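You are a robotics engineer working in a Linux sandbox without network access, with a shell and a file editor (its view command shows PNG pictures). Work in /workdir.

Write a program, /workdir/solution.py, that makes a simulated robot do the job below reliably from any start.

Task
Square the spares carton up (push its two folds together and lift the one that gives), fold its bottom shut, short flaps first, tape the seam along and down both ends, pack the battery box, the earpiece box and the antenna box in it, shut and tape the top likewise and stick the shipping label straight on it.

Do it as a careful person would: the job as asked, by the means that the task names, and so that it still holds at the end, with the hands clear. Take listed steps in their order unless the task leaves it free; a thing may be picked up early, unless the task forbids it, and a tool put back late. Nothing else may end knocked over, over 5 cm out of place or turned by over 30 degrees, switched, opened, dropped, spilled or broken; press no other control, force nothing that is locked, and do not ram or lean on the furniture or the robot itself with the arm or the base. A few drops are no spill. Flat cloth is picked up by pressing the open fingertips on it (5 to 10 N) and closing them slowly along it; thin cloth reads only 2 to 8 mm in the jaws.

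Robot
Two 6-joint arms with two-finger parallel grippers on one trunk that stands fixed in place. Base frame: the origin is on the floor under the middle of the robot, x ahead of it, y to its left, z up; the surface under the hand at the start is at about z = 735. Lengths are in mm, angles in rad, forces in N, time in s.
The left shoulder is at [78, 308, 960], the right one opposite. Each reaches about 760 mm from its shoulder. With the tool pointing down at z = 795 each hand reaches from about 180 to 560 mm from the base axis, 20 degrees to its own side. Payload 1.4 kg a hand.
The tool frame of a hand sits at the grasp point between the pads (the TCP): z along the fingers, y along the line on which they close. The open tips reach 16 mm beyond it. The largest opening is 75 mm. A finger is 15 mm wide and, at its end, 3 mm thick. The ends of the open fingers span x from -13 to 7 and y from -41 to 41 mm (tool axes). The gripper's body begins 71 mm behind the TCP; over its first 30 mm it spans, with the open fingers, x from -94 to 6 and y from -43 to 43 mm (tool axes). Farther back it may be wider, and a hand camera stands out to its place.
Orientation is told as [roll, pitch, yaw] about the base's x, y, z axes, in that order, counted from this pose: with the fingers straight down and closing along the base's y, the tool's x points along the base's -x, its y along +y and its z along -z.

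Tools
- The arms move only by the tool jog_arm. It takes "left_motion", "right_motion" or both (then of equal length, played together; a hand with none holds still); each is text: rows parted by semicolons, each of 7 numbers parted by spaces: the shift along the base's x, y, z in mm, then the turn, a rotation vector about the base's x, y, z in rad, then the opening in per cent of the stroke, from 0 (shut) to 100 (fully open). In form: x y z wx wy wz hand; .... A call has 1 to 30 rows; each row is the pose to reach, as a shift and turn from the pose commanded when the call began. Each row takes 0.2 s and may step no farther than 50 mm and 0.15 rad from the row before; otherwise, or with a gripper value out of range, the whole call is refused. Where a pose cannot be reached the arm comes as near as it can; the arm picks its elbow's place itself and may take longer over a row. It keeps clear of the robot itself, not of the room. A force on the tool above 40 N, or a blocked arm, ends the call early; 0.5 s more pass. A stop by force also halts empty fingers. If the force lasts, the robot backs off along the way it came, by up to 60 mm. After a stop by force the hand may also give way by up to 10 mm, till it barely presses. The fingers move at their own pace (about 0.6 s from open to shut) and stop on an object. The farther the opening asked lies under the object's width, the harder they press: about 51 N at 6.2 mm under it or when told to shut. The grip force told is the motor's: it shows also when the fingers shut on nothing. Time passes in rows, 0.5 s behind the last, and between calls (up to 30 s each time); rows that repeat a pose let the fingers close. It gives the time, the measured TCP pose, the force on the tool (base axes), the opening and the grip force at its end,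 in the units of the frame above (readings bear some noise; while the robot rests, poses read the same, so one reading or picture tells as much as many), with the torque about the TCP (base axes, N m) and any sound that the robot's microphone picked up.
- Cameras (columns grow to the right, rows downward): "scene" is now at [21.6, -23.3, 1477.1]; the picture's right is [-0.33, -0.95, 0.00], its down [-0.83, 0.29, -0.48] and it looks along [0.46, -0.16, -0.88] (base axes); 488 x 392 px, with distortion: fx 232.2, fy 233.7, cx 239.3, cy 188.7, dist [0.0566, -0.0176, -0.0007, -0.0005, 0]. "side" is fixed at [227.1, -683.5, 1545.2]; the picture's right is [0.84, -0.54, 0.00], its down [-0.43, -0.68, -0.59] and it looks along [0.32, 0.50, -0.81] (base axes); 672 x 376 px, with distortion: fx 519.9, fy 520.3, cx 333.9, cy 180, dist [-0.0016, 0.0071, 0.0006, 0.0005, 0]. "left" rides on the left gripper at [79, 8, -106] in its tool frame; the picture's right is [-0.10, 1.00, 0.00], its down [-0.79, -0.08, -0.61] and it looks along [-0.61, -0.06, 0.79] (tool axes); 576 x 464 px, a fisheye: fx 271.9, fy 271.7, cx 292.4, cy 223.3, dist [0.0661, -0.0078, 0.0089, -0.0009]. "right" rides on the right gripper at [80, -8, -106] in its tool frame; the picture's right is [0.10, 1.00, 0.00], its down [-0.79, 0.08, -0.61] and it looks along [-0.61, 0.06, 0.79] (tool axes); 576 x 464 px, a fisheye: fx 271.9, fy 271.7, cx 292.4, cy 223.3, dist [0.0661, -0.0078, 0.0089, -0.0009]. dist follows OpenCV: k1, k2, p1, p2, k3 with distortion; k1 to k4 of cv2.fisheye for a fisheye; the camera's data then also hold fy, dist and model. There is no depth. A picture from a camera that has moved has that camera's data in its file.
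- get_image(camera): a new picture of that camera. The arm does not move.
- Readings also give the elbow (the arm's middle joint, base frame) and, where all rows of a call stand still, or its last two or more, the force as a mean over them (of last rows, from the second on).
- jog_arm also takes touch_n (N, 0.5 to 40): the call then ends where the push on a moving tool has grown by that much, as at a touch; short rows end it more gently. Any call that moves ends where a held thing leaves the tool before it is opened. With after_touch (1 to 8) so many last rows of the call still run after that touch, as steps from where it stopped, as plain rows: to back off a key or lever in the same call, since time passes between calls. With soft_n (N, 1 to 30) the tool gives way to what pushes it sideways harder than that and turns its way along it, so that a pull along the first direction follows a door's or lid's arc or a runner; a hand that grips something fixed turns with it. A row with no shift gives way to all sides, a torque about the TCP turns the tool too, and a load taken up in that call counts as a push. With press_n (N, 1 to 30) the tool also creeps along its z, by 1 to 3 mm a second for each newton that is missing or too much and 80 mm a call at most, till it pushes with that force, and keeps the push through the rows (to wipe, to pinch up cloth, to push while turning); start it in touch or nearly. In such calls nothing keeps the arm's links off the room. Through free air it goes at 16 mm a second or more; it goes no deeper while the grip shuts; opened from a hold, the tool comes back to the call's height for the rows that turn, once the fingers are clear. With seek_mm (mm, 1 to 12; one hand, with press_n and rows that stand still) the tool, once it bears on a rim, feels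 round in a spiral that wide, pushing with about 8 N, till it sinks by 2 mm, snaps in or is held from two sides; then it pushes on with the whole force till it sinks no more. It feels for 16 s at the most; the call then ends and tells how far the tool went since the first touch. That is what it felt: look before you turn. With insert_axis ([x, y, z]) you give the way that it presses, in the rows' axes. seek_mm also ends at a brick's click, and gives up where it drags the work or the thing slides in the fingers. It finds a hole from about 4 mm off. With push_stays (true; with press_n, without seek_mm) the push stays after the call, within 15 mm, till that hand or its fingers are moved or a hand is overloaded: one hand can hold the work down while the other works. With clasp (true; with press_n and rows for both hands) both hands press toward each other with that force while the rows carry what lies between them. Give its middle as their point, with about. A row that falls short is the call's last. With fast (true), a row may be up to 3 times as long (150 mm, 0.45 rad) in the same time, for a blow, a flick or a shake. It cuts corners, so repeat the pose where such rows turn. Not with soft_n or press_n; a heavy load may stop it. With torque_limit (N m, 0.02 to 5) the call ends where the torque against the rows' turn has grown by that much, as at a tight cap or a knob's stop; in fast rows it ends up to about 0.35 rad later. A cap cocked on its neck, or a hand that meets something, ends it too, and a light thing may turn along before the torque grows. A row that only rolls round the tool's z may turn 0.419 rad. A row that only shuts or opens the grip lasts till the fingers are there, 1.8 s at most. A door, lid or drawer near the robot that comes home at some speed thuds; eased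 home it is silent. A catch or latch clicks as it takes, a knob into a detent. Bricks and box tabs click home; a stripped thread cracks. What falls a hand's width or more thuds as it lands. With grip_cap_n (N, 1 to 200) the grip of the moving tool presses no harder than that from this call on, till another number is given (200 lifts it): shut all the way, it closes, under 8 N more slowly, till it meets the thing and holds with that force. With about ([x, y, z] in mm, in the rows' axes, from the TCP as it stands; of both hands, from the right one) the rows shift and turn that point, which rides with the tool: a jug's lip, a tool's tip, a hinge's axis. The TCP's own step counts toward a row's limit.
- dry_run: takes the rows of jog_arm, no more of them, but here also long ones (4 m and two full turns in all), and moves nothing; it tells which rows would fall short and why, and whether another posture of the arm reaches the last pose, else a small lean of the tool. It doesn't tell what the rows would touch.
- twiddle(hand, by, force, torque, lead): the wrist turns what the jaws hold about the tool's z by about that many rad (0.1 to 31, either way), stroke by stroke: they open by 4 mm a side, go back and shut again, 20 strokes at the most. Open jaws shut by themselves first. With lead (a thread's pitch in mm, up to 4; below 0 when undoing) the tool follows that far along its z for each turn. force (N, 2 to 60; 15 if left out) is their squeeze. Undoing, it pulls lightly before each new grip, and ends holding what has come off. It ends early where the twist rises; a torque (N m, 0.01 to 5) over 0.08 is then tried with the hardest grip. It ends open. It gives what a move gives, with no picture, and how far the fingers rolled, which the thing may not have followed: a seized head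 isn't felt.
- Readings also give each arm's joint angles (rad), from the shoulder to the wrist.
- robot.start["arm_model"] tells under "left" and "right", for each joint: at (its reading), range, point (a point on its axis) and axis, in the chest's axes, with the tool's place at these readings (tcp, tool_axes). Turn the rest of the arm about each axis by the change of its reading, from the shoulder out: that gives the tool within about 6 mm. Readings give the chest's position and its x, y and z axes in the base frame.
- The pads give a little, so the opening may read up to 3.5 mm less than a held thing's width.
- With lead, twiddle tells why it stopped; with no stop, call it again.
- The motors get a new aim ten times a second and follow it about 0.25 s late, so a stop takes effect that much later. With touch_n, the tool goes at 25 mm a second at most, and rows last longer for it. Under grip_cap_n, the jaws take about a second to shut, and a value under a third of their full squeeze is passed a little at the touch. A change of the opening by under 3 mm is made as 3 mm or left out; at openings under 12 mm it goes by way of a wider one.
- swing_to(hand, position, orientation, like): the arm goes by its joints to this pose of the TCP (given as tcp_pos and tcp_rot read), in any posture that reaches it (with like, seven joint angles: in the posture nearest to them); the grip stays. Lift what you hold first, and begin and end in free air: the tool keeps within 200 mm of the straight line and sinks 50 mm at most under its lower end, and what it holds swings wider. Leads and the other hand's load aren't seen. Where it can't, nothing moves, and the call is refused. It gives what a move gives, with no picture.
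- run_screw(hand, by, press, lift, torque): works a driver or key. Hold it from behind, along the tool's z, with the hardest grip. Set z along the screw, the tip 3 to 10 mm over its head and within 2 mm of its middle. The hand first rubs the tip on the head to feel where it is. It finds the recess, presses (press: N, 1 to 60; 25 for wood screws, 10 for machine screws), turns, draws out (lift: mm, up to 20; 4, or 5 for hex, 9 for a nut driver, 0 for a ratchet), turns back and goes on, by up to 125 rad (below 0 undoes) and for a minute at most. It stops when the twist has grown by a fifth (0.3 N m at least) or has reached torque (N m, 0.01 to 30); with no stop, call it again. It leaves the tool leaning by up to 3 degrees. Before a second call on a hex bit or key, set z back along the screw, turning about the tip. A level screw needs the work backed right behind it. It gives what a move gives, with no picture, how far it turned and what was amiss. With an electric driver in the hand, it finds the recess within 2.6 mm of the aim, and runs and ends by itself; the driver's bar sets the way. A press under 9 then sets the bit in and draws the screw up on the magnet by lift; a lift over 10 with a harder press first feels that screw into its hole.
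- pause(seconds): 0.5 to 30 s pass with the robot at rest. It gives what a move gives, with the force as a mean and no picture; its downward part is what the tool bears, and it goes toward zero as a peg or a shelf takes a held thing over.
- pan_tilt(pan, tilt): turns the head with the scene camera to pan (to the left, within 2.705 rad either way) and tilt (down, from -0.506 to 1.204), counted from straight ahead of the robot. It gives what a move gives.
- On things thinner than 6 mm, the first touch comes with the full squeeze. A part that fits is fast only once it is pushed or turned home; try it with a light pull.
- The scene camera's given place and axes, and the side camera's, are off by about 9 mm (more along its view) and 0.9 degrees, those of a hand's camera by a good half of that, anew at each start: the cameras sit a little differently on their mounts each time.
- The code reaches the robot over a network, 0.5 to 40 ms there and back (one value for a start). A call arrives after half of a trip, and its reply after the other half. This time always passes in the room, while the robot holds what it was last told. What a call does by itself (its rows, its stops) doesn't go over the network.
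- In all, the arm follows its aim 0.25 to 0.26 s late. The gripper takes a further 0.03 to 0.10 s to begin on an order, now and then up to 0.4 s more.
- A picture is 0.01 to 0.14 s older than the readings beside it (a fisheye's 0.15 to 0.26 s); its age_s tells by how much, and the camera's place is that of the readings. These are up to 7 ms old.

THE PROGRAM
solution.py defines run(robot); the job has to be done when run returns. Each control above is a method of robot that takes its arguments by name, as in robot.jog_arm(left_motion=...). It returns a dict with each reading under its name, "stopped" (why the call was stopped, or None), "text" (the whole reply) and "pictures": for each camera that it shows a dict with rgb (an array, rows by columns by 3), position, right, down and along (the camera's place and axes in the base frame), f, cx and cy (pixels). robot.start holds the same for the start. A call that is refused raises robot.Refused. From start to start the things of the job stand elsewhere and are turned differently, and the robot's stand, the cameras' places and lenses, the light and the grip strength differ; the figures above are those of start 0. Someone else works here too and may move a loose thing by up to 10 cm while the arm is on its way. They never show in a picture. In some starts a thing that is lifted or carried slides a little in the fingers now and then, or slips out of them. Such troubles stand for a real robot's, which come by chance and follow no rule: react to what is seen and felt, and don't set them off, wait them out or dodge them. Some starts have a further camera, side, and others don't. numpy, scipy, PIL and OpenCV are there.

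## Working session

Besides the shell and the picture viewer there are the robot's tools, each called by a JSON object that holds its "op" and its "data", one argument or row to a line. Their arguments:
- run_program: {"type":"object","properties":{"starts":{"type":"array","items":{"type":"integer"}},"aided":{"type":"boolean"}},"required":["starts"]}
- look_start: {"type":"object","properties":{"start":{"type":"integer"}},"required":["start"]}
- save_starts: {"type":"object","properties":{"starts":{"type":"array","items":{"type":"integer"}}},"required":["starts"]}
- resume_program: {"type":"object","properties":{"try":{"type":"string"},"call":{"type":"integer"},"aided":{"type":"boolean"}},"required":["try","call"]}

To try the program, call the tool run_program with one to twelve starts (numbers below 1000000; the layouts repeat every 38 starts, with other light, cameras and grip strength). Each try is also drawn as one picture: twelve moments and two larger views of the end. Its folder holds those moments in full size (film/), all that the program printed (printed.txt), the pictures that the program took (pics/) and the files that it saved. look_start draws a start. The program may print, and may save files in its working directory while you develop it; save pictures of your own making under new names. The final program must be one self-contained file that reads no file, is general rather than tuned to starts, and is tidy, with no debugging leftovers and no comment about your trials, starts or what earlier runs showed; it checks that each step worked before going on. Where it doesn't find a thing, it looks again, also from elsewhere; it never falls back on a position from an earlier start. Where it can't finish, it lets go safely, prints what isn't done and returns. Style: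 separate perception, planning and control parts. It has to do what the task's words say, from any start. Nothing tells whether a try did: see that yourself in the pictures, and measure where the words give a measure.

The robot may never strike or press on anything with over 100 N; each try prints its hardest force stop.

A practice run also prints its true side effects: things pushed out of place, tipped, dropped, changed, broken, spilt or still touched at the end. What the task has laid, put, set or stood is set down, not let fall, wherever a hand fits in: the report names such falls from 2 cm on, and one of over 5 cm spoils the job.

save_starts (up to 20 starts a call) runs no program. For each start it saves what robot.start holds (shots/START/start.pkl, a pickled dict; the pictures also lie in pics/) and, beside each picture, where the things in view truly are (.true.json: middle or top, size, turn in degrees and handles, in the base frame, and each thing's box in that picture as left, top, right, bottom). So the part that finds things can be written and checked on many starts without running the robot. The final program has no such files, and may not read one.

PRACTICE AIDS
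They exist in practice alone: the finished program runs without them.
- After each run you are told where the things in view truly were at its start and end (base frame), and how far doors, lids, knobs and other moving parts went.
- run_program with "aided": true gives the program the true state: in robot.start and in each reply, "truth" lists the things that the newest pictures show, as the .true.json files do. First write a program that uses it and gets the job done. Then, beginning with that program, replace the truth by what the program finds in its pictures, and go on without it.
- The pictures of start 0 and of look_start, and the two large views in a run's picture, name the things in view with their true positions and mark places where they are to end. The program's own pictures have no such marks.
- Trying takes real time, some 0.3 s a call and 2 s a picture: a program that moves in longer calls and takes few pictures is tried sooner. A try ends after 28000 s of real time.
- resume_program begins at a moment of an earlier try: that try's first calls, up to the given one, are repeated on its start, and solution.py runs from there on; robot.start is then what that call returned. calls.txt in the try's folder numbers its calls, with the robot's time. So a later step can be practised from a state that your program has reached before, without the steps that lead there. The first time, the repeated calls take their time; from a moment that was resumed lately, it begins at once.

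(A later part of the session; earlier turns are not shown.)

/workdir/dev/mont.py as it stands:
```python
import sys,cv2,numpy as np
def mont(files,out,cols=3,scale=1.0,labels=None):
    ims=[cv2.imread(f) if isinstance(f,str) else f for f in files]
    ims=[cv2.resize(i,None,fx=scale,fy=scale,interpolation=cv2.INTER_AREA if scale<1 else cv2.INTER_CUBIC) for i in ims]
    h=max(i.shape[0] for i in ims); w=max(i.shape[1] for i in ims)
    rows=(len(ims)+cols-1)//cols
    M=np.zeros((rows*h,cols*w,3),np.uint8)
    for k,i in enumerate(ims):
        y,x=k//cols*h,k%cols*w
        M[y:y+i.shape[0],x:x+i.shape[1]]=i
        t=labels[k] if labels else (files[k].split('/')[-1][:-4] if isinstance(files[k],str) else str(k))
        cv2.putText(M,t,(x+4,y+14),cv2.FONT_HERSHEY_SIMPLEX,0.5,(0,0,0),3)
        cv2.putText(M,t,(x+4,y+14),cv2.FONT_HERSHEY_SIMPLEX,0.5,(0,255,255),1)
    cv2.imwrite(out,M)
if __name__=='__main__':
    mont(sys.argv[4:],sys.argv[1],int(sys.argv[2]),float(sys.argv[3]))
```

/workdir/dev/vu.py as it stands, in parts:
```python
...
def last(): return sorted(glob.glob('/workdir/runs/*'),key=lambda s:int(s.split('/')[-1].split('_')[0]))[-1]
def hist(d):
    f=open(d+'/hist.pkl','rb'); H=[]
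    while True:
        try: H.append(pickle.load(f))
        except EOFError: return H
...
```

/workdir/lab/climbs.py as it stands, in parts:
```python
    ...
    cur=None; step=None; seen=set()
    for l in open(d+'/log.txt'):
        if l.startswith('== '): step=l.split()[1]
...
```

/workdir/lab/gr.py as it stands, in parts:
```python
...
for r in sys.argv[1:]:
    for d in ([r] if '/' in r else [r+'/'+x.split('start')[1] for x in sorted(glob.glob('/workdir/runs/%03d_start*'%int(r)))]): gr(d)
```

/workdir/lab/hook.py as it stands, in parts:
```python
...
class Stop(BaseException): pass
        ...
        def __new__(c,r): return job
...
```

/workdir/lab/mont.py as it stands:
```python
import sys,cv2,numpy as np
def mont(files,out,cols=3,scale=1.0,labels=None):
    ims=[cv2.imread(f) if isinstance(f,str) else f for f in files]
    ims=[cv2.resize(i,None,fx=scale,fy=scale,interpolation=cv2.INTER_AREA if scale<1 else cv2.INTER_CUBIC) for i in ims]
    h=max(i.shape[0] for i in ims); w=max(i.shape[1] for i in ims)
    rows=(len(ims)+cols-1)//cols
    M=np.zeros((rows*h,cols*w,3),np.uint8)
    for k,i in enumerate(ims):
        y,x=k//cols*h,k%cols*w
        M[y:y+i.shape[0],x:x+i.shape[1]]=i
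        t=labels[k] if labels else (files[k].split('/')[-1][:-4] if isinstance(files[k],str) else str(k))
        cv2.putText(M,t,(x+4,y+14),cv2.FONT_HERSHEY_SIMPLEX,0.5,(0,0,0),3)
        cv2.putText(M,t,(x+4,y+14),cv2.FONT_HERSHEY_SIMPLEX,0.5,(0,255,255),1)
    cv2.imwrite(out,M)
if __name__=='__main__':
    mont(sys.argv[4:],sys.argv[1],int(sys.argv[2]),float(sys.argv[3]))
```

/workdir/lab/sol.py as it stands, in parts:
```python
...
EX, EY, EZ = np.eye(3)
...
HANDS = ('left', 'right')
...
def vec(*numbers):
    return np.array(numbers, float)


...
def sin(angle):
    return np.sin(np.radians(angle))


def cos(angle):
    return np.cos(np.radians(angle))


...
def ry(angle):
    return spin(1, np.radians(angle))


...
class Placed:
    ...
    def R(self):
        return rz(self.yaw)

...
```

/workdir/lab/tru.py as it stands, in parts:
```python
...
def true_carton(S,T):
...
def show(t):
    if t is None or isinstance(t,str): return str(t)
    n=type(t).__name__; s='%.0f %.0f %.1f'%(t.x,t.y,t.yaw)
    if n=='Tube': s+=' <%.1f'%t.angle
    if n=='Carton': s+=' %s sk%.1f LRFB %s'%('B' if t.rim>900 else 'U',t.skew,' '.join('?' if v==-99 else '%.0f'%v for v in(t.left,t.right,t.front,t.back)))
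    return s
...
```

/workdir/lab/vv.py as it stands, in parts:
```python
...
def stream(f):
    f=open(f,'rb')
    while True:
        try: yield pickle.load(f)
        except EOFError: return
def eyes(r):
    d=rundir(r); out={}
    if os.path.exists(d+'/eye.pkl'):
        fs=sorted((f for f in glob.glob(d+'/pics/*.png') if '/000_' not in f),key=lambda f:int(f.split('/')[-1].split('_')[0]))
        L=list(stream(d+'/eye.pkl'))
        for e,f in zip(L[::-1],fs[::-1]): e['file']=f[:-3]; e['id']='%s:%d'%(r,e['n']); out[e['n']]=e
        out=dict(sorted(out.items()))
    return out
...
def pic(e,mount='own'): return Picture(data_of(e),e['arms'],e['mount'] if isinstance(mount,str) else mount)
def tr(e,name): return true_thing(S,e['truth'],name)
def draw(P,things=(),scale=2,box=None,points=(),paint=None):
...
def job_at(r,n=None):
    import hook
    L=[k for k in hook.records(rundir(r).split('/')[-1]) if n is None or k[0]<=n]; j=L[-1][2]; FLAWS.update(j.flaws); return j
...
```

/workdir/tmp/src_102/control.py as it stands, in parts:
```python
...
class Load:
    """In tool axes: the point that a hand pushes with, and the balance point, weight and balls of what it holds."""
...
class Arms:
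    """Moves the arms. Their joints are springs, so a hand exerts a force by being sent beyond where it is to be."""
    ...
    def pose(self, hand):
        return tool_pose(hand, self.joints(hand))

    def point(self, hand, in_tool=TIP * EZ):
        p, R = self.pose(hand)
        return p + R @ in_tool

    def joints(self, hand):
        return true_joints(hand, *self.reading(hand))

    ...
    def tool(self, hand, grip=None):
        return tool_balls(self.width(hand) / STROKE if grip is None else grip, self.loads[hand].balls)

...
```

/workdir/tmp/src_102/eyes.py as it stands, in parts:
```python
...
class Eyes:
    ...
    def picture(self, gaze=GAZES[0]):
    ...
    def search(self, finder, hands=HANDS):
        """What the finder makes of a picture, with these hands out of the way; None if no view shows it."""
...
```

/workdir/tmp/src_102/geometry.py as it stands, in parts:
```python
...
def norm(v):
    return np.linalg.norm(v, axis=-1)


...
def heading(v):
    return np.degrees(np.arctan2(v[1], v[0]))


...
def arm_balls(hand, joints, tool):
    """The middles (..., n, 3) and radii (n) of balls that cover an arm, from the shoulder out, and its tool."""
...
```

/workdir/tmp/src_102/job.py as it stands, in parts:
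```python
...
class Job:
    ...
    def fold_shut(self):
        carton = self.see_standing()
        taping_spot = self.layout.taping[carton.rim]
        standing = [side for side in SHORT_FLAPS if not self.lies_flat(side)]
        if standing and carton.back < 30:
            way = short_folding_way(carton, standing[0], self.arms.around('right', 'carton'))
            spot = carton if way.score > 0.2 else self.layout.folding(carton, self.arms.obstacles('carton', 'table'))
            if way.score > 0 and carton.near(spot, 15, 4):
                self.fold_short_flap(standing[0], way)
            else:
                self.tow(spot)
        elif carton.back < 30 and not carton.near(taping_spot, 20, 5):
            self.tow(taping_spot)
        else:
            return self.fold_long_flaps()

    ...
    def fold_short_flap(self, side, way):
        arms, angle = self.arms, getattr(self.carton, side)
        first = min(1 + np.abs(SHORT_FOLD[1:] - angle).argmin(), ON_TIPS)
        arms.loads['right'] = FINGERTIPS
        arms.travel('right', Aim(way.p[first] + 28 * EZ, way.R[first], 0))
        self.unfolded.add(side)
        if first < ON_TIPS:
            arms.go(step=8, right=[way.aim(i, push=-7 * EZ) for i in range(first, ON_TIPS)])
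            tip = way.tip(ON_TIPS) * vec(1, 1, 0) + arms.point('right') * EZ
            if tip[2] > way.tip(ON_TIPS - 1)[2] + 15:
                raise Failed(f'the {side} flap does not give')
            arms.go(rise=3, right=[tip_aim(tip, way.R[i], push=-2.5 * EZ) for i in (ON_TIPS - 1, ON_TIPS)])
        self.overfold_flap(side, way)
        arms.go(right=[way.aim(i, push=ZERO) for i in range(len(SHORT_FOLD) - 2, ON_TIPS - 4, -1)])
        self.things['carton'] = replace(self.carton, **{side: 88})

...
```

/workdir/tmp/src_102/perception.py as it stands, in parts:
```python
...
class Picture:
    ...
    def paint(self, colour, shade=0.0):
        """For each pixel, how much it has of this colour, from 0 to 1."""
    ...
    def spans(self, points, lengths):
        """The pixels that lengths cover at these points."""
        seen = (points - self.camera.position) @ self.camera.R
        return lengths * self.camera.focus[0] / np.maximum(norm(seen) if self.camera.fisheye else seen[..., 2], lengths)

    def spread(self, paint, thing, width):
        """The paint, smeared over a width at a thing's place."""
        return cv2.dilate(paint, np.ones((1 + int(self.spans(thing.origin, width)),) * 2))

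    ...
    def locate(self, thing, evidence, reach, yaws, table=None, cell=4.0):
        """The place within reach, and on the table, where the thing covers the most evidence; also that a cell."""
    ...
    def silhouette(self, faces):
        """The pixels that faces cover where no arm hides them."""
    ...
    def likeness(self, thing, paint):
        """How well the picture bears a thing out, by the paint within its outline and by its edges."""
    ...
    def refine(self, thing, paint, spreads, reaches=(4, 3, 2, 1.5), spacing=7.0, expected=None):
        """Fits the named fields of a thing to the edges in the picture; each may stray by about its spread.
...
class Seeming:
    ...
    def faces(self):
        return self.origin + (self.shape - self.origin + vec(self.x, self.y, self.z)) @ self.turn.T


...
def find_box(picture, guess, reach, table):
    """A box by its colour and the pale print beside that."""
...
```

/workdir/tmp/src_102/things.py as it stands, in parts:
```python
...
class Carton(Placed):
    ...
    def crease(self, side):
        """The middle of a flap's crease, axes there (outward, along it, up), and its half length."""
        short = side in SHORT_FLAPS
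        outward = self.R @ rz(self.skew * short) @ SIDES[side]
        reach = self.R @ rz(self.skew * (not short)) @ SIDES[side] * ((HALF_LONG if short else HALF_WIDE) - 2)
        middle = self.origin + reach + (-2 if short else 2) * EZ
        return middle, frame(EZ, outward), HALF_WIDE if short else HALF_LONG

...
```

```bash
cd /workdir && export OMP_NUM_THREADS=1 PYTHONPATH=$PYTHONPATH:lab:tmp && cat > lab/flaps.py <<'E'
"""flaps.py RUN...: short flap overfolds"""
from vv import *
import re
for r in sys.argv[1:]:
  for d in sorted(glob.glob('/workdir/runs/%03d_start*'%int(r))):
    out=[]; cur=None; last=None; step=0; seen=None
    for l in open(d+'/log.txt'):
        m=re.search(r'\| (\d+) (-?\d+) (-?[\d.]+) ([BU]) sk\S+ LRFB (\S+) (\S+) (\S+) (\S+)\s*$',l)
        if l.startswith('#') and m: last=m.groups()
        if 'SEE carton' in l and 'LRFB' in l:
            s=re.search(r'carton (\d+) (-?\d+) (-?[\d.]+) . sk\S+ LRFB (\S+) (\S+)',l); seen=s.groups()
            if cur and 'rest' in cur:
                out.append('%s%s %s>%s(%s) e%d s%d'%(cur['rim'],'LR'[cur['i']],cur['max'],cur['rest'],seen[3+cur['i']],cur['err'],cur['slide'])); cur=None
        if 'fold_short_flap' in l and 'overfold_flap' not in l and l.startswith('#') and ' pic ' not in l:
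            if cur is None: cur=dict(start=last,seen=seen)
            elif 'max' in cur: cur['rest']=last[4+cur['i']]
        if 'overfold_flap' in l and 'pause' in l and cur:
            a=[float(x) if x!='?' else 0 for x in last[4:6]]; i=int(np.argmax(a)); yaw=float(last[2]); o=vec(cos(yaw),sin(yaw))*(2*i-1)
            cur.update(i=i,max=last[4+i],rim=last[3],slide=(vec(*map(float,last[:2]))-vec(*map(float,cur['start'][:2])))@o,err=(vec(*map(float,cur['seen'][:2]))-vec(*map(float,cur['start'][:2])))@o)
        if l.startswith('!!') and 'flap' in l: out.append('!!'+l[15:40].strip()); cur=None
    print(d[-11:].replace('_start','/'),' | '.join(out))
E
python3 lab/flaps.py 102 97 96 95 | cut -c1-220
```

```text
102/12 BR 150>96(99) e3 s0 | BL 148>90(89) e-2 s0 | UR 150>91(88) e2 s0 | UL 147>89(89) e-2 s0
102/13 BR 142>84(88) e-1 s8 | BL 145>88(89) e1 s-1
102/14 BR 149>90(94) e1 s0 | BL 148>90(90) e0 s-1 | UR 148>90(93) e0 s0 | UL 139>84(86) e-1 s0
102/15 BR 147>93(96) e2 s0 | BL 138>81(84) e-3 s13 | !!back flap does not give. | BR 147>89(91) e5 s0 | !!flap is not between the | !!flap is not between the | !!flap is not between the
102/16 BR 147>89(92) e-1 s0 | BL 149>91(92) e2 s-1 | UR 147>90(91) e-1 s0 | UL 148>90(91) e3 s0
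102/17 BR 145>88(91) e4 s1 | BL 145>88(88) e-2 s0 | UR 145>88(89) e1 s0 | UL 146>88(84) e-1 s0
102/19 BR 148>90(92) e2 s0 | BL 147>89(88) e-2 s0 | UR 148>90(86) e1 s0 | UL 146>89(81) e-2 s0 | UL 148>90(81) e-1 s0
102/20 BR 151>92(95) e1 s0 | BL 147>89(90) e0 s0 | UR 149>90(92) e0 s0 | UL 147>89(87) e0 s0
102/21 BR 147>89(92) e2 s0 | BL 146>88(89) e-2 s0 | UR 147>89(92) e1 s0 | UL 147>89(90) e-2 s0
102/22 BR 148>90(93) e2 s0 | BL 147>89(89) e0 s-1 | UR 148>90(92) e0 s0 | UL 146>88(87) e0 s0
102/23 BR 140>82(85) e1 s19 | BL 147>89(90) e-2 s-2 | UR 150>91(95) e1 s0 | UL 147>89(92) e-1 s0
102/25 BR 148>90(92) e2 s0 | BL 148>90(90) e0 s0 | UR 148>90(94) e0 s0 | UL 147>89(86) e0 s0
/097/0 BR 141>83(86) e0 s11 | BL 146>88(89) e0 s-1 | !!back flap does not give. | BR 147>89(92) e-1 s0 | BL 148>90(91) e1 s0 | UR 149>90(92) e0 s0 | UL 139>84(92) e1 s0
097/18 BR 144>91(93) e1 s0 | BL 137>81(83) e-1 s19 | BL 141>86(86) e0 s13
/097/2 BR 144>87(91) e0 s11 | BL 145>88(89) e1 s-1
097/27 BR 148>90(93) e1 s0 | BL 146>88(90) e-1 s-1 | !!fingertips slipped off t
/097/3 BR 148>90(92) e3 s1 | BL 143>87(87) e-2 s9
/097/5 BR 143>85(87) e1 s6 | BL 146>88(88) e1 s0 | UR 146>88(90) e0 s0 | UL 146>88(81) e1 s0 | UL 148>90(80) e2 s0
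/097/6 BR 140>83(86) e2 s15 | BL 145>88(88) e-2 s0 | UR 146>89(94) e0 s0 | UL 145>88(88) e-1 s0
/097/7 BR 141>83(85) e0 s11 | BL 146>89(89) e0 s-1 | UR 149>90(94) e0 s0 | UL 146>88(91) e0 s0
/096/0 BR 142>84(86) e0 s11 | !!back flap does not give. | BR 145>87(90) e0 s0 | BL 147>89(90) e0 s0
096/18 BR 140>82(84) e3 s11 | BL 141>86(86) e-2 s8
/096/2 BR 148>90(94) e0 s0 | !!right arm has no room to | !!right arm has no room to | !!right arm has no room to
096/27 BR 149>90(93) e2 s0 | !!fingertips slipped off t
/096/3 BR 151>92(94) e3 s0 | BL 142>86(84) e-3 s9
/096/5 BR 140>82(85) e0 s10 | BL 147>89(89) e0 s0
/096/6 BR 142>84(87) e1 s11 | BL 146>89(89) e-1 s0
/096/7 BR 141>83(85) e1 s10 | BL 145>88(89) e0 s0
/095/0 !!flap is not between the
095/18 !!right flap does not give | !!flap is not between the | !!flap is not between the | !!flap is not between the
/095/2 
095/27 
/095/3 !!flap is not between the
/095/5 !!flap is not between the
/095/6 !!flap is not between the
/095/7 !!flap is not between the | !!flap is not between the | !!flap is not between the
```

```bash
cd /workdir && export OMP_NUM_THREADS=1 PYTHONPATH=$PYTHONPATH:lab:tmp && cat > lab/armgap.py <<'E'
"""armgap.py RUN: least gaps between the arms by the ball model"""
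from vv import *
for d in sorted(glob.glob('/workdir/runs/%03d_start*'%int(sys.argv[1]))):
    r=sys.argv[1]+'/'+d.split('start')[1]; j=job_at(r); A=Arms.__new__(Arms); A.loads=dict.fromkeys(HANDS,Load()); out=[]
    for n,f,kw,st,who in stream(d+'/hist.pkl'):
        if f!='jog_arm': continue
        A.state=st; (ml,rl),(mr,rr)=(arm_balls(h,A.joints(h),A.tool(h)) for h in HANDS)
        g=norm(ml[:,None]-mr)-rl[:,None]-rr; i,k=np.unravel_index(g.argmin(),g.shape)
        out.append((g.min(),n,who,i,k,any('other arm' in str(v) for v in st.values() if isinstance(v,str))))
    out.sort(); sel=[]
    for o in out:
        if o[5] or (all(abs(o[1]-s[1])>15 for s in sel) and len(sel)<3): sel.append(o)
    print(r,' | '.join('%.0f #%d %s %d-%d%s'%(*o[:2],o[2].split('<')[-1],*o[3:5],' MEET'*o[5]) for o in sel))
E
python3 lab/armgap.py 102; python3 lab/armgap.py 97
```

```text
102/12 62 #273 cross 9-19 | 66 #487 cross 9-19 | 68 #527 label 22-22
102/13 61 #331 cross 9-19 | 111 #348 descend 5-16 | 133 #368 drag_carton 14-14
102/14 63 #556 label 16-17 | 63 #516 cross 9-19 | 64 #233 cross 9-19
102/15 106 #101 square_up 12-12 | 113 #29 survey 9-1 | 175 #128 square_up 12-12
102/16 60 #528 label 22-17 | 62 #273 cross 9-19 | 63 #487 cross 9-19
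102/17 61 #487 label 22-17 | 63 #446 cross 9-19 | 64 #233 cross 9-19
102/19 62 #454 cross 9-19 | 65 #233 cross 9-19 | 69 #494 label 22-22
102/20 62 #544 label 19-14 | 63 #289 cross 9-19 | 63 #503 cross 9-19
102/21 62 #27 survey 9-1 | 64 #460 cross 9-19 | 64 #501 label 19-14
102/22 50 #237 cross 9-19 | 63 #449 cross 9-19 | 72 #489 label 16-16
102/23 54 #494 label 16-17 | 66 #233 cross 9-19 | 68 #445 cross 9-19 | 82 #462 descend 6-22 MEET | 82 #463 let_go 6-22 MEET
102/25 54 #236 cross 9-19 | 62 #452 cross 9-19 | 64 #493 label 16-17
97/0 -3 #311 cross 9-18 | 64 #546 cross 9-19 | 64 #588 label 19-14
97/18 65 #327 cross 9-19 | 89 #344 descend 6-16 | 95 #21 survey 9-2
97/2 61 #247 cross 9-19 | 91 #284 drag_carton 12-14 | 100 #264 descend 6-16
97/27 56 #353 cross 9-19 | 66 #401 cross 9-19 | 90 #267 settle 12-17
97/3 123 #31 survey 9-1 | 143 #124 square_up 21-14 | 198 #162 stand_up 12-0
97/5 63 #233 cross 9-19 | 64 #472 cross 9-19 | 66 #513 label 16-17
97/6 61 #217 cross 9-19 | 62 #421 cross 9-19 | 70 #462 label 16-17
97/7 62 #244 cross 9-19 | 64 #508 label 16-17 | 65 #465 cross 9-19
```

```bash
cd /workdir && export OMP_NUM_THREADS=1 PYTHONPATH=$PYTHONPATH:lab:tmp && cat > lab/flaps2.py <<'E'
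"""flaps2.py RUN...: hand's attitude at the overfold pause"""
from vv import *
for r in sys.argv[1:]:
  for d in sorted(glob.glob('/workdir/runs/%03d_start*'%int(r))):
    rr=r+'/'+d.split('start')[1]; j=job_at(rr); A=Arms.__new__(Arms); out=[]; Ks=[]
    for n,f,kw,st,who in stream(d+'/hist.pkl'):
        if f in('get_image','pan_tilt') or not st.get('truth'): continue
        K=true_carton(S,{x['name']:x for x in st['truth']})
        if not isinstance(K,Carton): continue
        Ks.append(K)
        if f=='pause' and who.startswith('overfold_flap') and K.rim>900:
            A.state=st; side='left' if K.left>K.right else 'right'; m,R,_=K.crease(side); p,T=A.pose('right'); z=T[:,2]@R; nrm=R@ry(-getattr(K,side))@EX
            out.append('%s %d tilt %d off %d n%s tip%s s%d,%d'%(side[0],getattr(K,side),np.degrees(np.arccos(-z[2])),heading(z),(100*nrm@T).astype(int),((A.point('right')-m)@R).astype(int),(Ks[-3].origin-Ks[-8].origin)@R[:,0],(K.origin-Ks[-3].origin)@R[:,0]))
    print(rr,' | '.join(out))
E
python3 lab/flaps2.py 102 97 | sed 's/  */ /g' | cut -c1-220
```

```text
102/12 r 150 tilt 28 off 18 n[ 49 28 -82] tip[-36 6 -57] s-1,0 | l 147 tilt 28 off -20 n[ 43 -29 -84] tip[-40 -24 -55] s-3,0
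102/13 r 142 tilt 28 off 9 n[ 39 14 -90] tip[-50 5 -58] s0,7 | l 145 tilt 28 off -22 n[ 39 -31 -86] tip[-35 -24 -52] s-2,0
102/14 r 148 tilt 27 off 10 n[ 50 15 -85] tip[-39 5 -57] s-1,0 | l 147 tilt 28 off -22 n[ 43 -31 -84] tip[-38 -4 -55] s-1,0
102/15 r 146 tilt 28 off 19 n[ 43 28 -85] tip[-37 8 -56] s0,0 | l 138 tilt 28 off -22 n[ 29 -28 -91] tip[-57 -26 -58] s-3,14 | r 146 tilt 26 off -4 n[ 49 -2 -86] tip[-41 -27 -63] s0,0
102/16 r 146 tilt 28 off 19 n[ 43 28 -85] tip[-41 9 -57] s2,0 | l 149 tilt 28 off -21 n[ 45 -32 -82] tip[-36 -23 -57] s-2,0
102/17 r 145 tilt 29 off 10 n[ 43 14 -89] tip[-34 6 -53] s-1,0 | l 144 tilt 29 off -22 n[ 38 -30 -87] tip[-40 -7 -53] s0,0
102/19 r 148 tilt 28 off 9 n[ 48 15 -86] tip[-36 7 -54] s0,0 | l 147 tilt 28 off -21 n[ 42 -30 -85] tip[-39 -9 -54] s-1,0Traceback (most recent call last):
  File "/workdir/lab/flaps2.py", line 13, in <module>
    out.append('%s %d tilt %d off %d n%s tip%s s%d,%d'%(side[0],getattr(K,side),np.degrees(np.arccos(-z[2])),heading(z),(100*nrm@T).astype(int),((A.point('right')-m)@R).astype(int),(Ks[-3].origin-Ks[-8].origin)@R[:,0],(K.origin-Ks[-3].origin)@R[:,0]))
                                                                                                                                                                                                    ~~^^^^
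IndexError: list index out of range
```

```bash
cd /workdir && export OMP_NUM_THREADS=1 PYTHONPATH=$PYTHONPATH:lab:tmp && python3 - <<'E'
from vv import *
E=eyes('102/13'); ns=[n for n in E if 404<n<424]; print([(n,E[n]['cam']) for n in ns])
a,b=E[ns[2]],E[ns[-1]]
print(a['things']['earpiece box'],tr(b,'earpiece box'))
mont([draw(pic(a),[a['things']['earpiece box']],4,(vec(540,60,760),70)),draw(pic(b),[b['things']['earpiece box']],1.2)],'/tmp/v.png',2,1,['a','b'])
E
grep -n "^def \|^class " src/perception.py; sed -n '/^def find_box/,/^def find_gun/p;/^def is_hidden/,/^def /p' src/perception.py | head -90
```

```text
[(405, 'scene'), (406, 'scene'), (407, 'scene'), (409, 'scene'), (411, 'scene'), (415, 'scene'), (417, 'scene'), (419, 'scene'), (421, 'left')]
Box(x=559.2043382055239, y=58.055310648128255, yaw=-4.874257991338958, name='earpiece box', floor=735.0) Box(x=563.0, y=58.0, yaw=175.0, name='earpiece box', floor=735.0)
8:def first_hits(start, rays, faces):
19:def marked(faces, marks):
25:class Camera:
56:class Picture:
238:class Seeming:
257:def find_mount(picture):
269:def carried(data, read, true):
276:def trace_flat(picture, flat):
302:def find_fingertip(pictures, expected):
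314:def fit_arm(hand, views, flat):
345:def find_table(picture):
359:def find_leaflet(picture, table):
374:def find_box(picture, guess, reach, table):
388:def is_hidden(picture, thing, screen):
394:def find_feeder(picture, guess, reach, table):
404:def find_gun(picture, guess, reach, yaws, table):
411:def find_flat(picture, guess, reach, yaws, table):
429:def find_carton(picture, guess, reach, turn, table, doubts):
448:def find_again(picture, carton):
454:def has_moved(picture, thing, table):
466:def find_label(picture, carton):
475:def taped_share(picture, carton, start, end):
482:def find_roll(picture, carton):
490:def is_inside(picture, carton, name):
496:def find_likeliest(picture, guesses, turn, table):
506:def find_roller(picture, roller, axes):
def find_box(picture, guess, reach, table):
    """A box by its colour and the pale print beside that."""
    hue = picture.paint(guess.name)
    paint = np.maximum(hue, picture.paint('pale')) * picture.spread(hue, guess, 70)
    paint = cv2.morphologyEx(paint, cv2.MORPH_CLOSE, np.ones((3, 3)), iterations=2)
    evidence = hue + paint - 0.55
    box, cover = picture.locate(guess, evidence, reach, range(0, 180, 10), table)
    starts = [picture.locate(box, evidence, 24, [box.yaw + turn])[0] for turn in (0, -7, 7, 45, 70, 90, 110, 135)]
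    reaches = np.geomspace(max(4, picture.spans(box.origin, 10)), 1.5, 4).round(1)
    fits = [picture.refine(start, paint, dict(x=10, y=10, yaw=10), reaches, 4.0) for start in starts]
    box, shown, fitting = max(fits, key=lambda fit: picture.likeness(fit[0], paint))
    return box if cover > 0.12 and shown > 25 and fitting > 0.4 else None


def is_hidden(picture, thing, screen):
def is_hidden(picture, thing, screen):
    """Whether another thing hides a fair part of a thing's top."""
    """Whether another thing hides a fair part of a thing's top."""
    rays = outline(thing.blocks()[0].grown(8).faces()[5:]) - picture.camera.position
    rays = outline(thing.blocks()[0].grown(8).faces()[5:]) - picture.camera.position
    return (first_hits(picture.camera.position, unit(rays), screen.faces())[1] < norm(rays) - 30).mean() > 0.1
    return (first_hits(picture.camera.position, unit(rays), screen.faces())[1] < norm(rays) - 30).mean() > 0.1




def find_feeder(picture, guess, reach, table):
def find_feeder(picture, guess, reach, table):
    """The feeder by the white label in its dark frame."""
    white, dark = picture.paint('white'), picture.paint('dark')
    evidence = 2 * dark * picture.spread(white, guess, 90) + white * picture.spread(dark, guess, 90) - 0.7
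    feeder, cover = picture.locate(guess, evidence, reach, range(-45, 46, 10), replace(table, y=table.y - 40))
    label, _ = picture.locate(Label(feeder.x, feeder.y, 0), white - 0.3, 40, range(-48, 49, 6), cell=3.0)
    label, shown, fitting = picture.refine(label, white, dict(x=10, y=10, yaw=10), spacing=4.0)
    return feeder.put(label) if cover > 0.1 and shown > 40 and fitting > 0.5 else None


def find_gun(picture, guess, reach, yaws, table):
```

View /tmp/v.png

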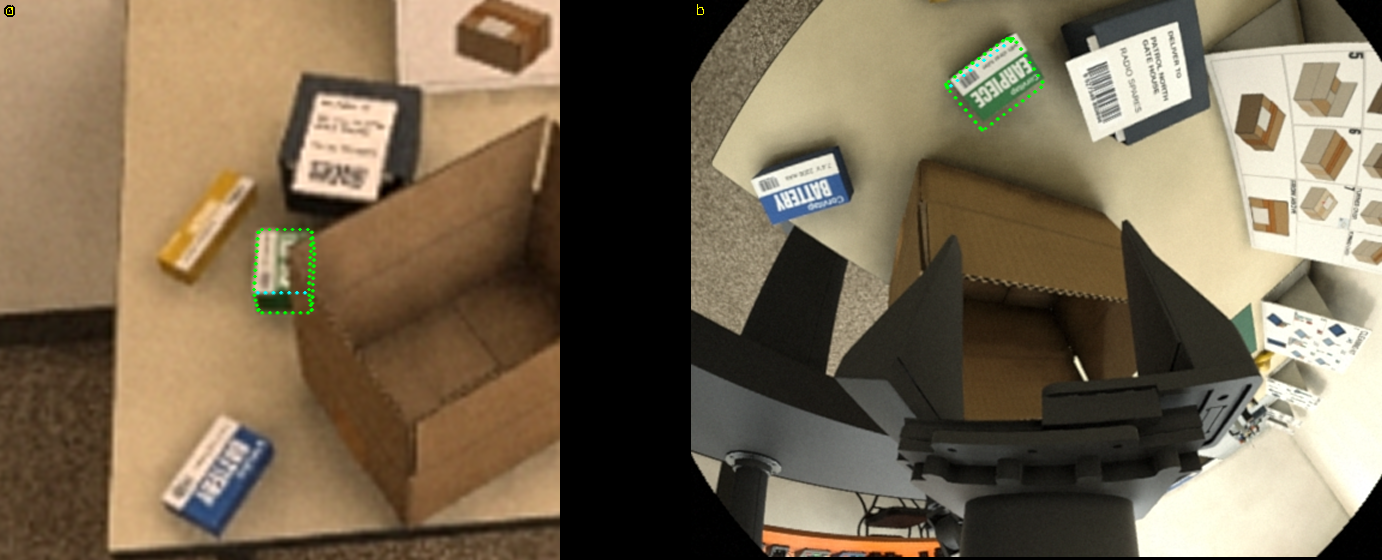

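```bash
cd /workdir && sed -n 56,256p src/perception.py
```

```text
class Picture:
    """A picture with its camera, the arms that hide parts of it, and its colours as they differ from the table's."""

    def __init__(self, data, arms, mount=None, usual_shade=None):
        self.data, self.camera, self.arms = data, Camera(data, mount), arms
        self.rgb = np.asarray(data['rgb'], np.float32)
        logs = np.log(cv2.GaussianBlur(self.rgb, (0, 0), 0.6) + 4)
        shades = np.dstack([logs[..., 0] - logs[..., 1], logs[..., 1] - logs[..., 2], logs[..., 1]])
        self.shade = self.table_shade(shades)
        if usual_shade is not None and norm((self.shade - usual_shade)[:2]) > 0.06:
            self.shade = usual_shade
        self.red, self.yellow, self.light = np.moveaxis(shades - self.shade, -1, 0)
        self.brown = 3.25 * self.red + 4.05 * self.yellow

    def table_shade(self, shades):
        """The table is the warmer one of the bright colours in the middle of the work."""
        points = grid(range(330, 660, 8), range(-640, 170, 8), [TABLE]).T
        seen = self.sample(shades, points[self.shows(points)])
        if len(seen) < 50:
            seen = shades.reshape(-1, 3)
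        bright = seen[seen[:, 2] >= np.percentile(seen[:, 2], 92) - 0.15]
        return np.median(bright[bright[:, 1] >= np.percentile(bright[:, 1], 35)], 0).astype(np.float32)

    def paint(self, colour, shade=0.0):
        """For each pixel, how much it has of this colour, from 0 to 1."""
        red, yellow, light, brown = self.red, self.yellow, self.light + shade, self.brown
        return {
            'brown': lambda: ramp(brown - 0.8 * np.clip(light, -0.3, 0.2), 0.45, 0.95) * ramp(red, 0, 0.05),
            'tape': lambda: ramp(brown, 1.9, 2.6) * ramp(red, 0.15, 0.22),
            'white': lambda: ramp(-brown, 0.3, 0.7) * ramp(light, -0.5, -0.25),
            'dark': lambda: ramp(-light, 0.6, 1.0),
            'table': lambda: ramp(light, -0.5, -0.25),
            'platform': lambda: ramp(-yellow, 0.1, 0.25) * ramp(-light, 0.3, 0.6),
            'gun': lambda: ramp(red, 0.19, 0.27),
            'battery box': lambda: ramp(-yellow, 0.35, 0.55) * ramp(-red, 0.2, 0.35) * ramp(light, -1.6, -1.2),
            'earpiece box': lambda: ramp(-red, 0.17, 0.3) * ramp(yellow, -0.2, -0.05),
            'antenna box': lambda: ramp(yellow, 0.25, 0.45) * ramp(yellow - 2.5 * red, 0.05, 0.2) * ramp(red, -0.1, -0.03),
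            'pale': lambda: ramp(-yellow, 0.04, 0.11) * ramp(light, -0.7, -0.4),
        }[colour]().astype(np.float32)

    def at(self, image, pixels):
        flat = pixels.reshape(-1, 2).astype(np.float32)
        rows = np.resize(flat, (len(flat) // 1000 + 1, 1000, 2))
        values = cv2.remap(image, rows, None, cv2.INTER_LINEAR, borderMode=cv2.BORDER_REPLICATE)
        return values.reshape(-1, *image.shape[2:])[:len(flat)].reshape(pixels.shape[:-1] + image.shape[2:])

    def sample(self, image, points):
        return self.at(image, self.camera.project(points))

    def spans(self, points, lengths):
        """The pixels that lengths cover at these points."""
        seen = (points - self.camera.position) @ self.camera.R
        return lengths * self.camera.focus[0] / np.maximum(norm(seen) if self.camera.fisheye else seen[..., 2], lengths)

    def spread(self, paint, thing, width):
        """The paint, smeared over a width at a thing's place."""
        return cv2.dilate(paint, np.ones((1 + int(self.spans(thing.origin, width)),) * 2))

    def shows(self, points):
        """Which points lie in the picture with no arm before them."""
        pixels = self.camera.project(points)
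        framed = ((pixels > 2) & (pixels < vec(*self.rgb.shape[1::-1]) - 3)).all(-1)
        rays, to_balls = points - self.camera.position, self.arms.middles - self.camera.position
        ranges = norm(rays)[..., None]
        along = np.clip((rays / ranges) @ to_balls.T, 0, ranges)
        squares = (to_balls ** 2).sum(-1) - 2 * along * ((rays / ranges) @ to_balls.T) + along ** 2
        return framed & (squares > self.arms.radii ** 2).all(-1)

    def locate(self, thing, evidence, reach, yaws, table=None, cell=4.0):
        """The place within reach, and on the table, where the thing covers the most evidence; also that a cell."""
        z = thing.faces()[..., 2].mean()
        shadows = [self.camera.onto(replace(thing, yaw=yaw).faces(), z)[..., :2] for yaw in yaws]
        low, high = np.min(shadows, (0, 1, 2)) - cell, np.max(shadows, (0, 1, 2)) + cell
        steps, size = int(reach / cell), np.ceil((high - low) / cell).astype(int)
        xs, ys = (low[i] + cell * np.arange(-steps, size[i] + steps) for i in (0, 1))
        cells = np.stack(np.broadcast_arrays(xs[None], ys[:, None], z), -1)
        plan = (self.sample(evidence, cells) * self.shows(cells)).astype(np.float32)
        shifts = cell * np.dstack(np.meshgrid(*[np.arange(-steps, steps + 1)] * 2, [0]))
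        allowed = True if table is None else table.inside(thing.origin + shifts) > 0
        best = -np.inf, thing, 0.0
        for yaw, shadow in zip(yaws, shadows):
            mask = np.zeros(size[::-1], np.uint8)
            for face in shadow:
                cv2.fillConvexPoly(mask, np.round((face - low) / cell * 8).astype(np.int32), 1, shift=3)
            scores = np.where(allowed, cv2.matchTemplate(plan, mask.astype(np.float32), cv2.TM_CCORR), -1e9)
            row, column = np.unravel_index(scores.argmax(), scores.shape)
            if scores.max() > best[0]:
                x, y = vec(thing.x, thing.y) + shifts[row, column, :2]
                best = scores.max(), replace(thing, x=x, y=y, yaw=yaw), scores.max() / mask.sum()
        return best[1:]

    def edges(self, faces, spacing):
        """Marks on the faces' edges, where these can be seen.

        Also the direction across each edge in the picture, outward on the outline, and which ones are on the outline.
        """
        sides = np.roll(faces, -1, 1) - faces
        counts = np.maximum(norm(sides) / spacing, 1).astype(int)
        marks = np.array([(f, c, (i + 0.5) / n) for (f, c), n in np.ndenumerate(counts) for i in range(n)])
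        face, corner, share = marks[:, 0].astype(int), marks[:, 1].astype(int), marks[:, 2:]
        points, start = faces[face, corner] + share * sides[face, corner], self.camera.position
        rays, ranges = unit(points - start), norm(points - start)
        aside = unit(np.cross(rays, sides[face, corner]) + 1e-9) * 2.5 / self.camera.focus[0]
        one, other = (first_hits(start, unit(rays + sign * aside), faces)[0] for sign in (1, -1))
        normals = unit(np.cross(sides[:, 0], sides[:, 1]))
        outside = (one < 0) != (other < 0)
        folded = (one >= 0) & (other >= 0) & (np.abs((normals[one] * normals[other]).sum(-1)) < 0.9)
        keep = (outside | folded) & (first_hits(start, rays, faces)[1] > ranges - 8) & self.shows(points)
        pixels = self.camera.project(points)
        across = self.camera.project(points + aside * (ranges * np.where(one < 0, 1, -1))[:, None]) - pixels
        along = unit(self.camera.project(points + 0.01 * sides[face, corner]) - pixels + 1e-9)
        across = unit(across - along * (across * along).sum(-1, keepdims=True) + 1e-9)
        return (face[keep], corner[keep], share[keep]), across[keep], outside[keep]

    def snap(self, pixels, across, outside, paint, reach):
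        """How far across from each pixel the best edge lies, and how clear it is, from 0 to 1."""
        offsets = np.arange(-reach - 2, reach + 2.1, 0.5)
        along = across[:, ::-1] * vec(1, -1)
        probes = pixels[:, None] + offsets[:, None] * across[:, None]
        colours = np.mean([self.at(self.rgb, probes + k * along[:, None]) for k in (-1, 0, 1)], 0)
        steps = norm(colours[:, 2:] - colours[:, :-2])[:, 2:-2] / (colours.mean((1, 2))[:, None] + 30)
        painted = self.at(paint, probes)
        falls = np.where(outside[:, None], ramp(painted[:, 1:-7] - painted[:, 7:-1], 0.1, 0.5), 0.6)
        peaks = (steps[:, 1:-1] >= steps[:, :-2]) & (steps[:, 1:-1] >= steps[:, 2:])
        clear = ramp(steps[:, 1:-1], 0.03, 0.12) * falls * peaks
        offsets = offsets[4:-4]
        best = (clear * np.sqrt(steps[:, 1:-1]) * np.exp(-(offsets / reach) ** 2)).argmax(1)
        rows = np.arange(len(best))
        before, peak, after = (steps[rows, best + k] for k in (0, 1, 2))
        return offsets[best] + 0.25 * np.clip((after - before) / (2 * peak - before - after + 1e-9), -1, 1), clear[rows, best]

    def silhouette(self, faces):
        """The pixels that faces cover where no arm hides them."""
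        mask, balls = np.zeros(self.light.shape, np.uint8), self.arms
        for face in self.camera.project(faces):
            cv2.fillConvexPoly(mask, np.round(face * 8).astype(np.int32), 1, shift=3)
        for pixel, radius in zip(self.camera.project(balls.middles), self.spans(balls.middles, balls.radii)):
            cv2.circle(mask, np.clip(pixel, -9999, 9999).astype(int).tolist(), int(radius), 0, -1)
        return mask

    def likeness(self, thing, paint):
        """How well the picture bears a thing out, by the paint within its outline and by its edges."""
        faces = thing.faces()
        marks, across, outside = self.edges(faces, 7.0)
        if not len(across):
            return 0.0
        clear = self.snap(self.camera.project(marked(faces, marks)), across, outside, paint, 1.0)[1]
        return ((paint - 0.5) * self.silhouette(faces)).sum() + 3 * (clear - 0.25).sum()

    def refine(self, thing, paint, spreads, reaches=(4, 3, 2, 1.5), spacing=7.0, expected=None):
        """Fits the named fields of a thing to the edges in the picture; each may stray by about its spread.

        Gives the thing, and how many points of its outline show and which share of these lies on an edge.
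        """
        names, spread = list(spreads), vec(*spreads.values())
        values, first = (vec(*(getattr(one, name) for name in names)) for one in (thing, expected or thing))

        def varied(v):
            return replace(thing, **dict(zip(names, v.tolist())))

        def pixels_of(v):
            return self.camera.project(marked(varied(v).faces(), marks))

        for reach in reaches:
            marks, across, outside = self.edges(varied(values).faces(), spacing)
            if outside.sum() < 4:
                return thing, 0, 0.0
            pixels = pixels_of(values)
            offsets, clear = self.snap(pixels, across, outside, paint, reach)
            slopes = np.column_stack([((pixels_of(values + step) - pixels) * across).sum(-1) / step.sum()
                                      for step in np.diag(0.02 * spread)])
            change = np.zeros(len(names))
            for _ in range(5):
                weights = clear / (1 + ((offsets - slopes @ change) / (0.3 * reach)) ** 2)
                change = np.linalg.solve((slopes.T * weights) @ slopes + np.diag(spread ** -2),
                                         (slopes.T * weights) @ offsets + (first - values) / spread ** 2)
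            values = values + change
        on_edge = (np.abs(offsets - slopes @ change) < 1) & (clear > 0.3)
        return varied(values), outside.sum(), on_edge[outside].mean()


@dataclass(frozen=True)
class Seeming:
    """Faces as they seem to lie to a camera that sits off its told pose, which is at the origin."""
    shape: np.ndarray
    origin: np.ndarray
    x: float = 0.0
    y: float = 0.0
    z: float = 0.0
    roll: float = 0.0
    pitch: float = 0.0
    yaw: float = 0.0

    @property
    def turn(self):
        return rz(self.yaw) @ ry(self.pitch) @ rx(self.roll)

    def faces(self):
        return self.origin + (self.shape - self.origin + vec(self.x, self.y, self.z)) @ self.turn.T
```

```bash
cd /workdir && export OMP_NUM_THREADS=1 PYTHONPATH=$PYTHONPATH:lab:tmp && python3 - <<'E'
from vv import *
np.set_printoptions(precision=2)
E=eyes('102/13')
for n,e in E.items():
    if e['cam']=='left': print(n,e['who'][:12],pic(e).shade,end='; ')
b=E[421]; P=pic(b); last=b['things']['earpiece box']
hue=P.paint(last.name); print('\nhue',(hue*P.silhouette(last.faces())).sum(),P.silhouette(last.faces()).sum(),hue.sum())
print(find_box(P,last,150,b['things']['table']))
for r in (12,14,16,17,19,20,21,22,23,25):
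    E=eyes('102/%d'%r)
    for cam in HANDS:
        L=[(e['who'],pic(e).shade) for e in E.values() if e['cam']==cam]; m=np.median([s for w,s in L[:10]],0)
        print(r,cam,m,np.std([s for w,s in L[:10]],0),[(w[:8],(s-m)) for w,s in L[10:] if norm((s-m)[:2])>0.06].__repr__().replace('array','').replace(', dtype=float32','')[:330])
E
sed -n '/^def has_moved/,$p' src/perception.py
```

```text
16 survey [0.06 0.22 5.25]; 18 survey [0.07 0.2  5.45]; 20 survey [0.07 0.22 5.39]; 22 survey [0.06 0.23 5.31]; 24 survey [0.07 0.22 5.43]; 26 survey [0.06 0.22 5.34]; 28 survey [0.07 0.22 5.38]; 30 survey [0.06 0.2  5.33]; 32 survey [0.06 0.2  5.36]; 34 survey [0.06 0.23 5.35]; 83 grip_box<sli [0.06 0.21 5.4 ]; 94 grip_box<sli [0.07 0.23 5.31]; 106 grip_box<sli [0.06 0.2  5.39]; 117 grip_box<sli [0.07 0.25 5.23]; 128 grip_box<sli [0.07 0.22 5.34]; 139 grip_box<sli [0.07 0.2  5.37]; 150 grip_box<sli [0.07 0.2  5.42]; 161 grip_box<sli [0.07 0.2  5.37]; 172 grip_box<sli [0.06 0.2  5.4 ]; 421 see_box<see_ [0.07 0.22 5.37]; 444 see_box<see_ [0.07 0.22 5.38]; 467 see_box<see_ [0.07 0.22 5.37]; 
hue 1040.3938 3434 1674.084
None
12 left [0.11 0.22 5.29] [0.   0.01 0.05] []
12 right [0.07 0.19 5.17] [0.   0.01 0.04] [('is_taped', ([ 0.17,  0.31, -0.71]))]
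14 left [0.13 0.29 5.15] [0.   0.   0.03] [('grip_box', ([ 0.22,  0.4 , -1.07]))]
14 right [0.14 0.3  5.25] [0.05 0.06 0.15] [('is_taped', ([ 0.13,  0.16, -0.4 ]))]
16 left [0.12 0.3  5.19] [0.   0.01 0.06] []
16 right [0.12 0.3  5.24] [0.   0.   0.03] [('is_taped', ([ 0.14,  0.2 , -0.4 ])), ('is_taped', ([ 0.13,  0.2 , -0.5 ]))]
17 left [0.03 0.14 5.13] [0.   0.01 0.04] []
17 right [0.06 0.19 5.38] [0.   0.   0.04] [('is_taped', ([ 0.18,  0.28, -0.67]))]
19 left [0.1  0.26 5.26] [0.   0.01 0.05] [('look_ins', ([ 0.1 ,  0.12, -0.51])), ('grip_box', ([ 0.02,  0.08, -0.58])), ('look_ins', ([ 0.1 ,  0.11, -0.41]))]
19 right [0.08 0.25 5.08] [0.   0.01 0.05] [('is_taped', ([ 0.13,  0.17, -0.38]))]
20 left [0.09 0.23 5.26] [0.   0.01 0.05] [('grip_box', ([-0.08, -0.16,  0.29])), ('grip_box', ([-0.06, -0.16,  0.25])), ('grip_box', ([-0.06, -0.09, -0.7 ])), ('grip_box', ([-0.06, -0.16,  0.25])), ('grip_box', ([-0.05, -0.15,  0.22]))]
20 right [0.08 0.23 5.12] [0.   0.   0.06] [('is_taped', ([ 0.19,  0.31, -0.71])), ('is_taped', ([ 0.14,  0.18, -0.44]))]
21 left [0.1  0.21 5.22] [0.   0.01 0.04] []
21 right [0.03 0.19 5.16] [0.   0.   0.05] []
22 left [0.1  0.22 5.23] [0.   0.01 0.06] []
22 right [0.08 0.25 5.12] [0.   0.01 0.05] [('is_taped', ([ 0.13,  0.17, -0.41]))]
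23 left [0.08 0.19 5.32] [0.   0.01 0.06] []
23 right [0.09 0.21 5.18] [0.   0.   0.04] [('is_taped', ([ 0.12,  0.16, -0.37]))]
25 left [0.11 0.19 5.32] [0.   0.01 0.04] [('look_ins', ([ 0.1 ,  0.13, -0.5 ]))]
25 right [0.18 0.27 5.35] [0.01 0.   0.03] [('is_taped', ([ 0.18,  0.32, -0.73])), ('is_taped', ([ 0.14,  0.19, -0.47]))]
def has_moved(picture, thing, table):
    """Whether a thing lies well away from its place. Of a box, the colour tells enough."""
    if isinstance(thing, Box):
        block, = thing.blocks()
        paint = picture.paint(thing.name) > 0.6
        near, far = ((paint * picture.silhouette(block.grown(by).faces())).sum() for by in (18, 120))
        return near <= 0.9 * far
    paint = picture.paint('gun' if isinstance(thing, Gun) else 'brown') - 0.5
    seen, cover = picture.locate(thing, paint, 120, thing.yaw + vec(0, -6, 6, -14, 14, -25, 25), table)
    return not seen.near(thing, 22, 10) and cover > max(picture.locate(thing, paint, 12, [thing.yaw])[1] + 0.016, 0.08)


def find_label(picture, carton):
    """The label on the carton's top."""
    white = picture.paint('white')
    label, cover = picture.locate(Label(*carton.at(0, 20)[:2], carton.yaw, carton.rim + 5), white - 0.3, 66,
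                                  carton.yaw + np.arange(-30, 31, 6), cell=3.0)
    label, shown, fitting = picture.refine(label, white, dict(x=10, y=10, yaw=10), spacing=4.0)
    return label if cover > 0.1 and shown > 40 and fitting > 0.5 else None


def taped_share(picture, carton, start, end):
    """How much of a line on the carton bears tape, which is a deeper brown than the card beside it."""
    points = np.linspace(start, end, 40)[:, None] + vec(-12, 0, 12, -50, -40, 40, 50)[:, None] * EY
    brown = picture.sample(picture.brown, carton.world(points))
    return (np.median(brown[:, :3], 1) - np.median(brown[:, 3:], 1) > 0.5).mean()


def find_roll(picture, carton):
    """How far the carton is rolled over. Its outline stays the same, but its top is taped, then plain, then hollow."""
    if taped_share(picture, carton, (-100, 0, 4), (100, 0, 4)) > 0.7:
        return 0
    light = picture.sample(picture.light, carton.world(grid(range(-105, 106, 7), range(-70, 71, 7), [0]).T))
    return 180 if np.ptp(np.percentile(light, (5, 95))) > 0.3 else 90


def is_inside(picture, carton, name):
    """Whether the carton's floor shows enough of a box's colour."""
    points = carton.world(grid(range(-110, 111, 4), range(-80, 81, 4), [TABLE + 35 - carton.rim]).T)
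    return 16 * picture.sample(picture.paint(name, 1.0), points).sum() > 0.06 * np.prod(BOX_SIZES[name][:2])


def find_likeliest(picture, guesses, turn, table):
    """The carton in that one of several states which the picture bears out best."""
    brown = picture.paint('brown')
    for reach, turn in ((120, turn), (260, 2 * turn)):
        found = [find_carton(picture, guess, reach, turn, table, doubts) for guess, doubts in guesses]
        if any(found):
            return max(filter(None, found), key=lambda carton: picture.likeness(carton, brown))
    return None


def find_roller(picture, roller, axes):
    """The roller of the gun, which is held with these axes, by the edges of the tape that runs down to it and round it."""
    across = axes[:, 2]
    below = unit(np.cross(roller - picture.camera.position, across))
    side, height = grid((-1, 1), range(0, 60, 3))[:, :, None]
    rim = np.r_[(vec(-11.5, -6.5, 0) + 24 * side * EZ + height * vec(-0.49, 0.87, 0)) @ axes.T,
                13.5 * below + np.arange(-21, 22, 2)[:, None] * across]
    outward = np.r_[side * across, [below] * 22]
    places = roller + grid(range(-45, 46), range(-14, 15, 2)).T @ [across, below]
    deep, inner, outer = (places[:, None] + rim + by * outward for by in (-8, -2.5, 2.5))
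    colour = picture.sample(picture.rgb, inner)
    step, blur = (np.sqrt(ramp(norm(picture.sample(picture.rgb, points) - colour) / (colour.mean(-1) + 30), 0, 1))
                  for points in (outer, deep))
    scores = ((step - blur * np.abs(outward @ across)) * (0.3 + 0.7 * picture.sample(picture.paint('tape'), deep))).mean(1)
    return places[scores.argmax()] if scores.max() > 0.2 else None
```

```bash
cd /workdir && export OMP_NUM_THREADS=1 PYTHONPATH=$PYTHONPATH:lab:tmp && cat lab/boxset.py | head -40; python3 - <<'E'
from vv import *
E=eyes('102/13')
b=E[421]; picture=P=pic(b); guess=last=b['things']['earpiece box']; table=b['things']['table']
hue = picture.paint(guess.name)
paint = np.maximum(hue, picture.paint('pale')) * picture.spread(hue, guess, 70)
paint = cv2.morphologyEx(paint, cv2.MORPH_CLOSE, np.ones((3, 3)), iterations=2)
evidence = hue + paint - 0.55
box, cover = picture.locate(guess, evidence, 150, range(0, 180, 10), table); print(box,cover)
starts = [picture.locate(box, evidence, 24, [box.yaw + turn])[0] for turn in (0, -7, 7, 45, 70, 90, 110, 135)]
reaches = np.geomspace(max(4, picture.spans(box.origin, 10)), 1.5, 4).round(1); print(reaches)
fits = [picture.refine(start, paint, dict(x=10, y=10, yaw=10), reaches, 4.0) for start in starts]
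for f in fits: print(show(f[0]),f[1:],picture.likeness(f[0],paint))
print(P.camera.position,b['flaws']['left'])
best=max(fits,key=lambda f:picture.likeness(f[0],paint))[0]
mont([draw(P,[best],4,(last.origin,70)),draw(P,[best],4,(last.origin,70),paint=paint)],'/tmp/v.png',2,1,['a','b'])
E
```

```text
from vv import *
def boxset():
    out=[]; seen=set()
    for d in sorted(glob.glob('/workdir/runs/*/eye.pkl')):
        r=d.split('/')[-2]; r='%d/%s'%(int(r[:3]),r.split('start')[1])
        try: E=eyes(r)
        except Exception as x: continue
        for n,e in E.items():
            if e['cam']=='scene' and e['who'].startswith('see_') and 'table' in e['things']:
                for k in BOX_SIZES:
                    t=tr(e,k)
                    if t is None or abs(t.floor-735)>3 or e['truth'][k]['tilt']>5: continue
                    key=(r.split('/')[1],k,round(t.x/10),round(t.y/10),tuple(np.round(e['data']['along'],1)) if 'data' in e else 0,e['who'][:7])
                    if key in seen or not e['who'].startswith('see_box'): continue
                    seen.add(key); out.append((e['id'],pic(e),t,e['things']['table']))
    for i in sorted(map(int,os.listdir('/workdir/shots'))):
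        d,st=shot(i); FLAWS.update(dict.fromkeys(HANDS,Flaw())) if False else None
        P=Picture(d,arms_of(st)); T=shot_truth(i); tb=find_table(P)
        for k in BOX_SIZES:
            t=true_thing(S,T,k)
            if t is not None and tb is not None and P.shows(outline(t.faces())).all(): out.append(('s%d'%i,P,t,tb))
    return out
def test(L,f):
    bad=[];err=[]
    for i,P,t,tb in L:
        b=f(P,Box(tb.x+190,tb.y-190,0,t.name),300,tb)
        if b is None: bad.append((i,t.name[:3],'none')); continue
        e=np.r_[b.xy-t.xy,wrapped(b.yaw-t.yaw,180)]
        if abs(e[2])>7 or norm(e[:2])>(10 if i[0]!='s' else 40): bad.append((i,t.name[:3],e.round().tolist()))
        elif i[0]!='s': err.append(e)
    print(len(L),'bad',len(bad),bad[:12],'err',np.mean(err,0),np.std(err,0))
Box(x=np.float64(563.2043382055239), y=np.float64(62.055310648128255), yaw=170, name='earpiece box', floor=735.0) 0.5379918935347576
[8.1 4.6 2.6 1.5]
565 62 172.5 (np.int64(154), np.float64(0.35064935064935066)) 1269.1113
564 61 170.4 (np.int64(154), np.float64(0.2727272727272727)) 1234.7574
564 62 172.6 (np.int64(154), np.float64(0.34415584415584416)) 1272.4971
572 59 220.4 (np.int64(156), np.float64(0.16666666666666666)) 680.41595
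568 57 234.2 (np.int64(188), np.float64(0.1595744680851064)) 719.67377
554 49 264.3 (np.int64(156), np.float64(0.4230769230769231)) 569.1334
563 59 289.7 (np.int64(156), np.float64(0.038461538461538464)) 610.85
563 58 304.6 (np.int64(156), np.float64(0.10256410256410256)) 689.34076
[ 542.1  126.1 1063.9] Flaw(angles=array([0. , 0. , 0. , 0. , 0.1, 0.1]), shift=array([11.8,  7.5,  0.3]))
```

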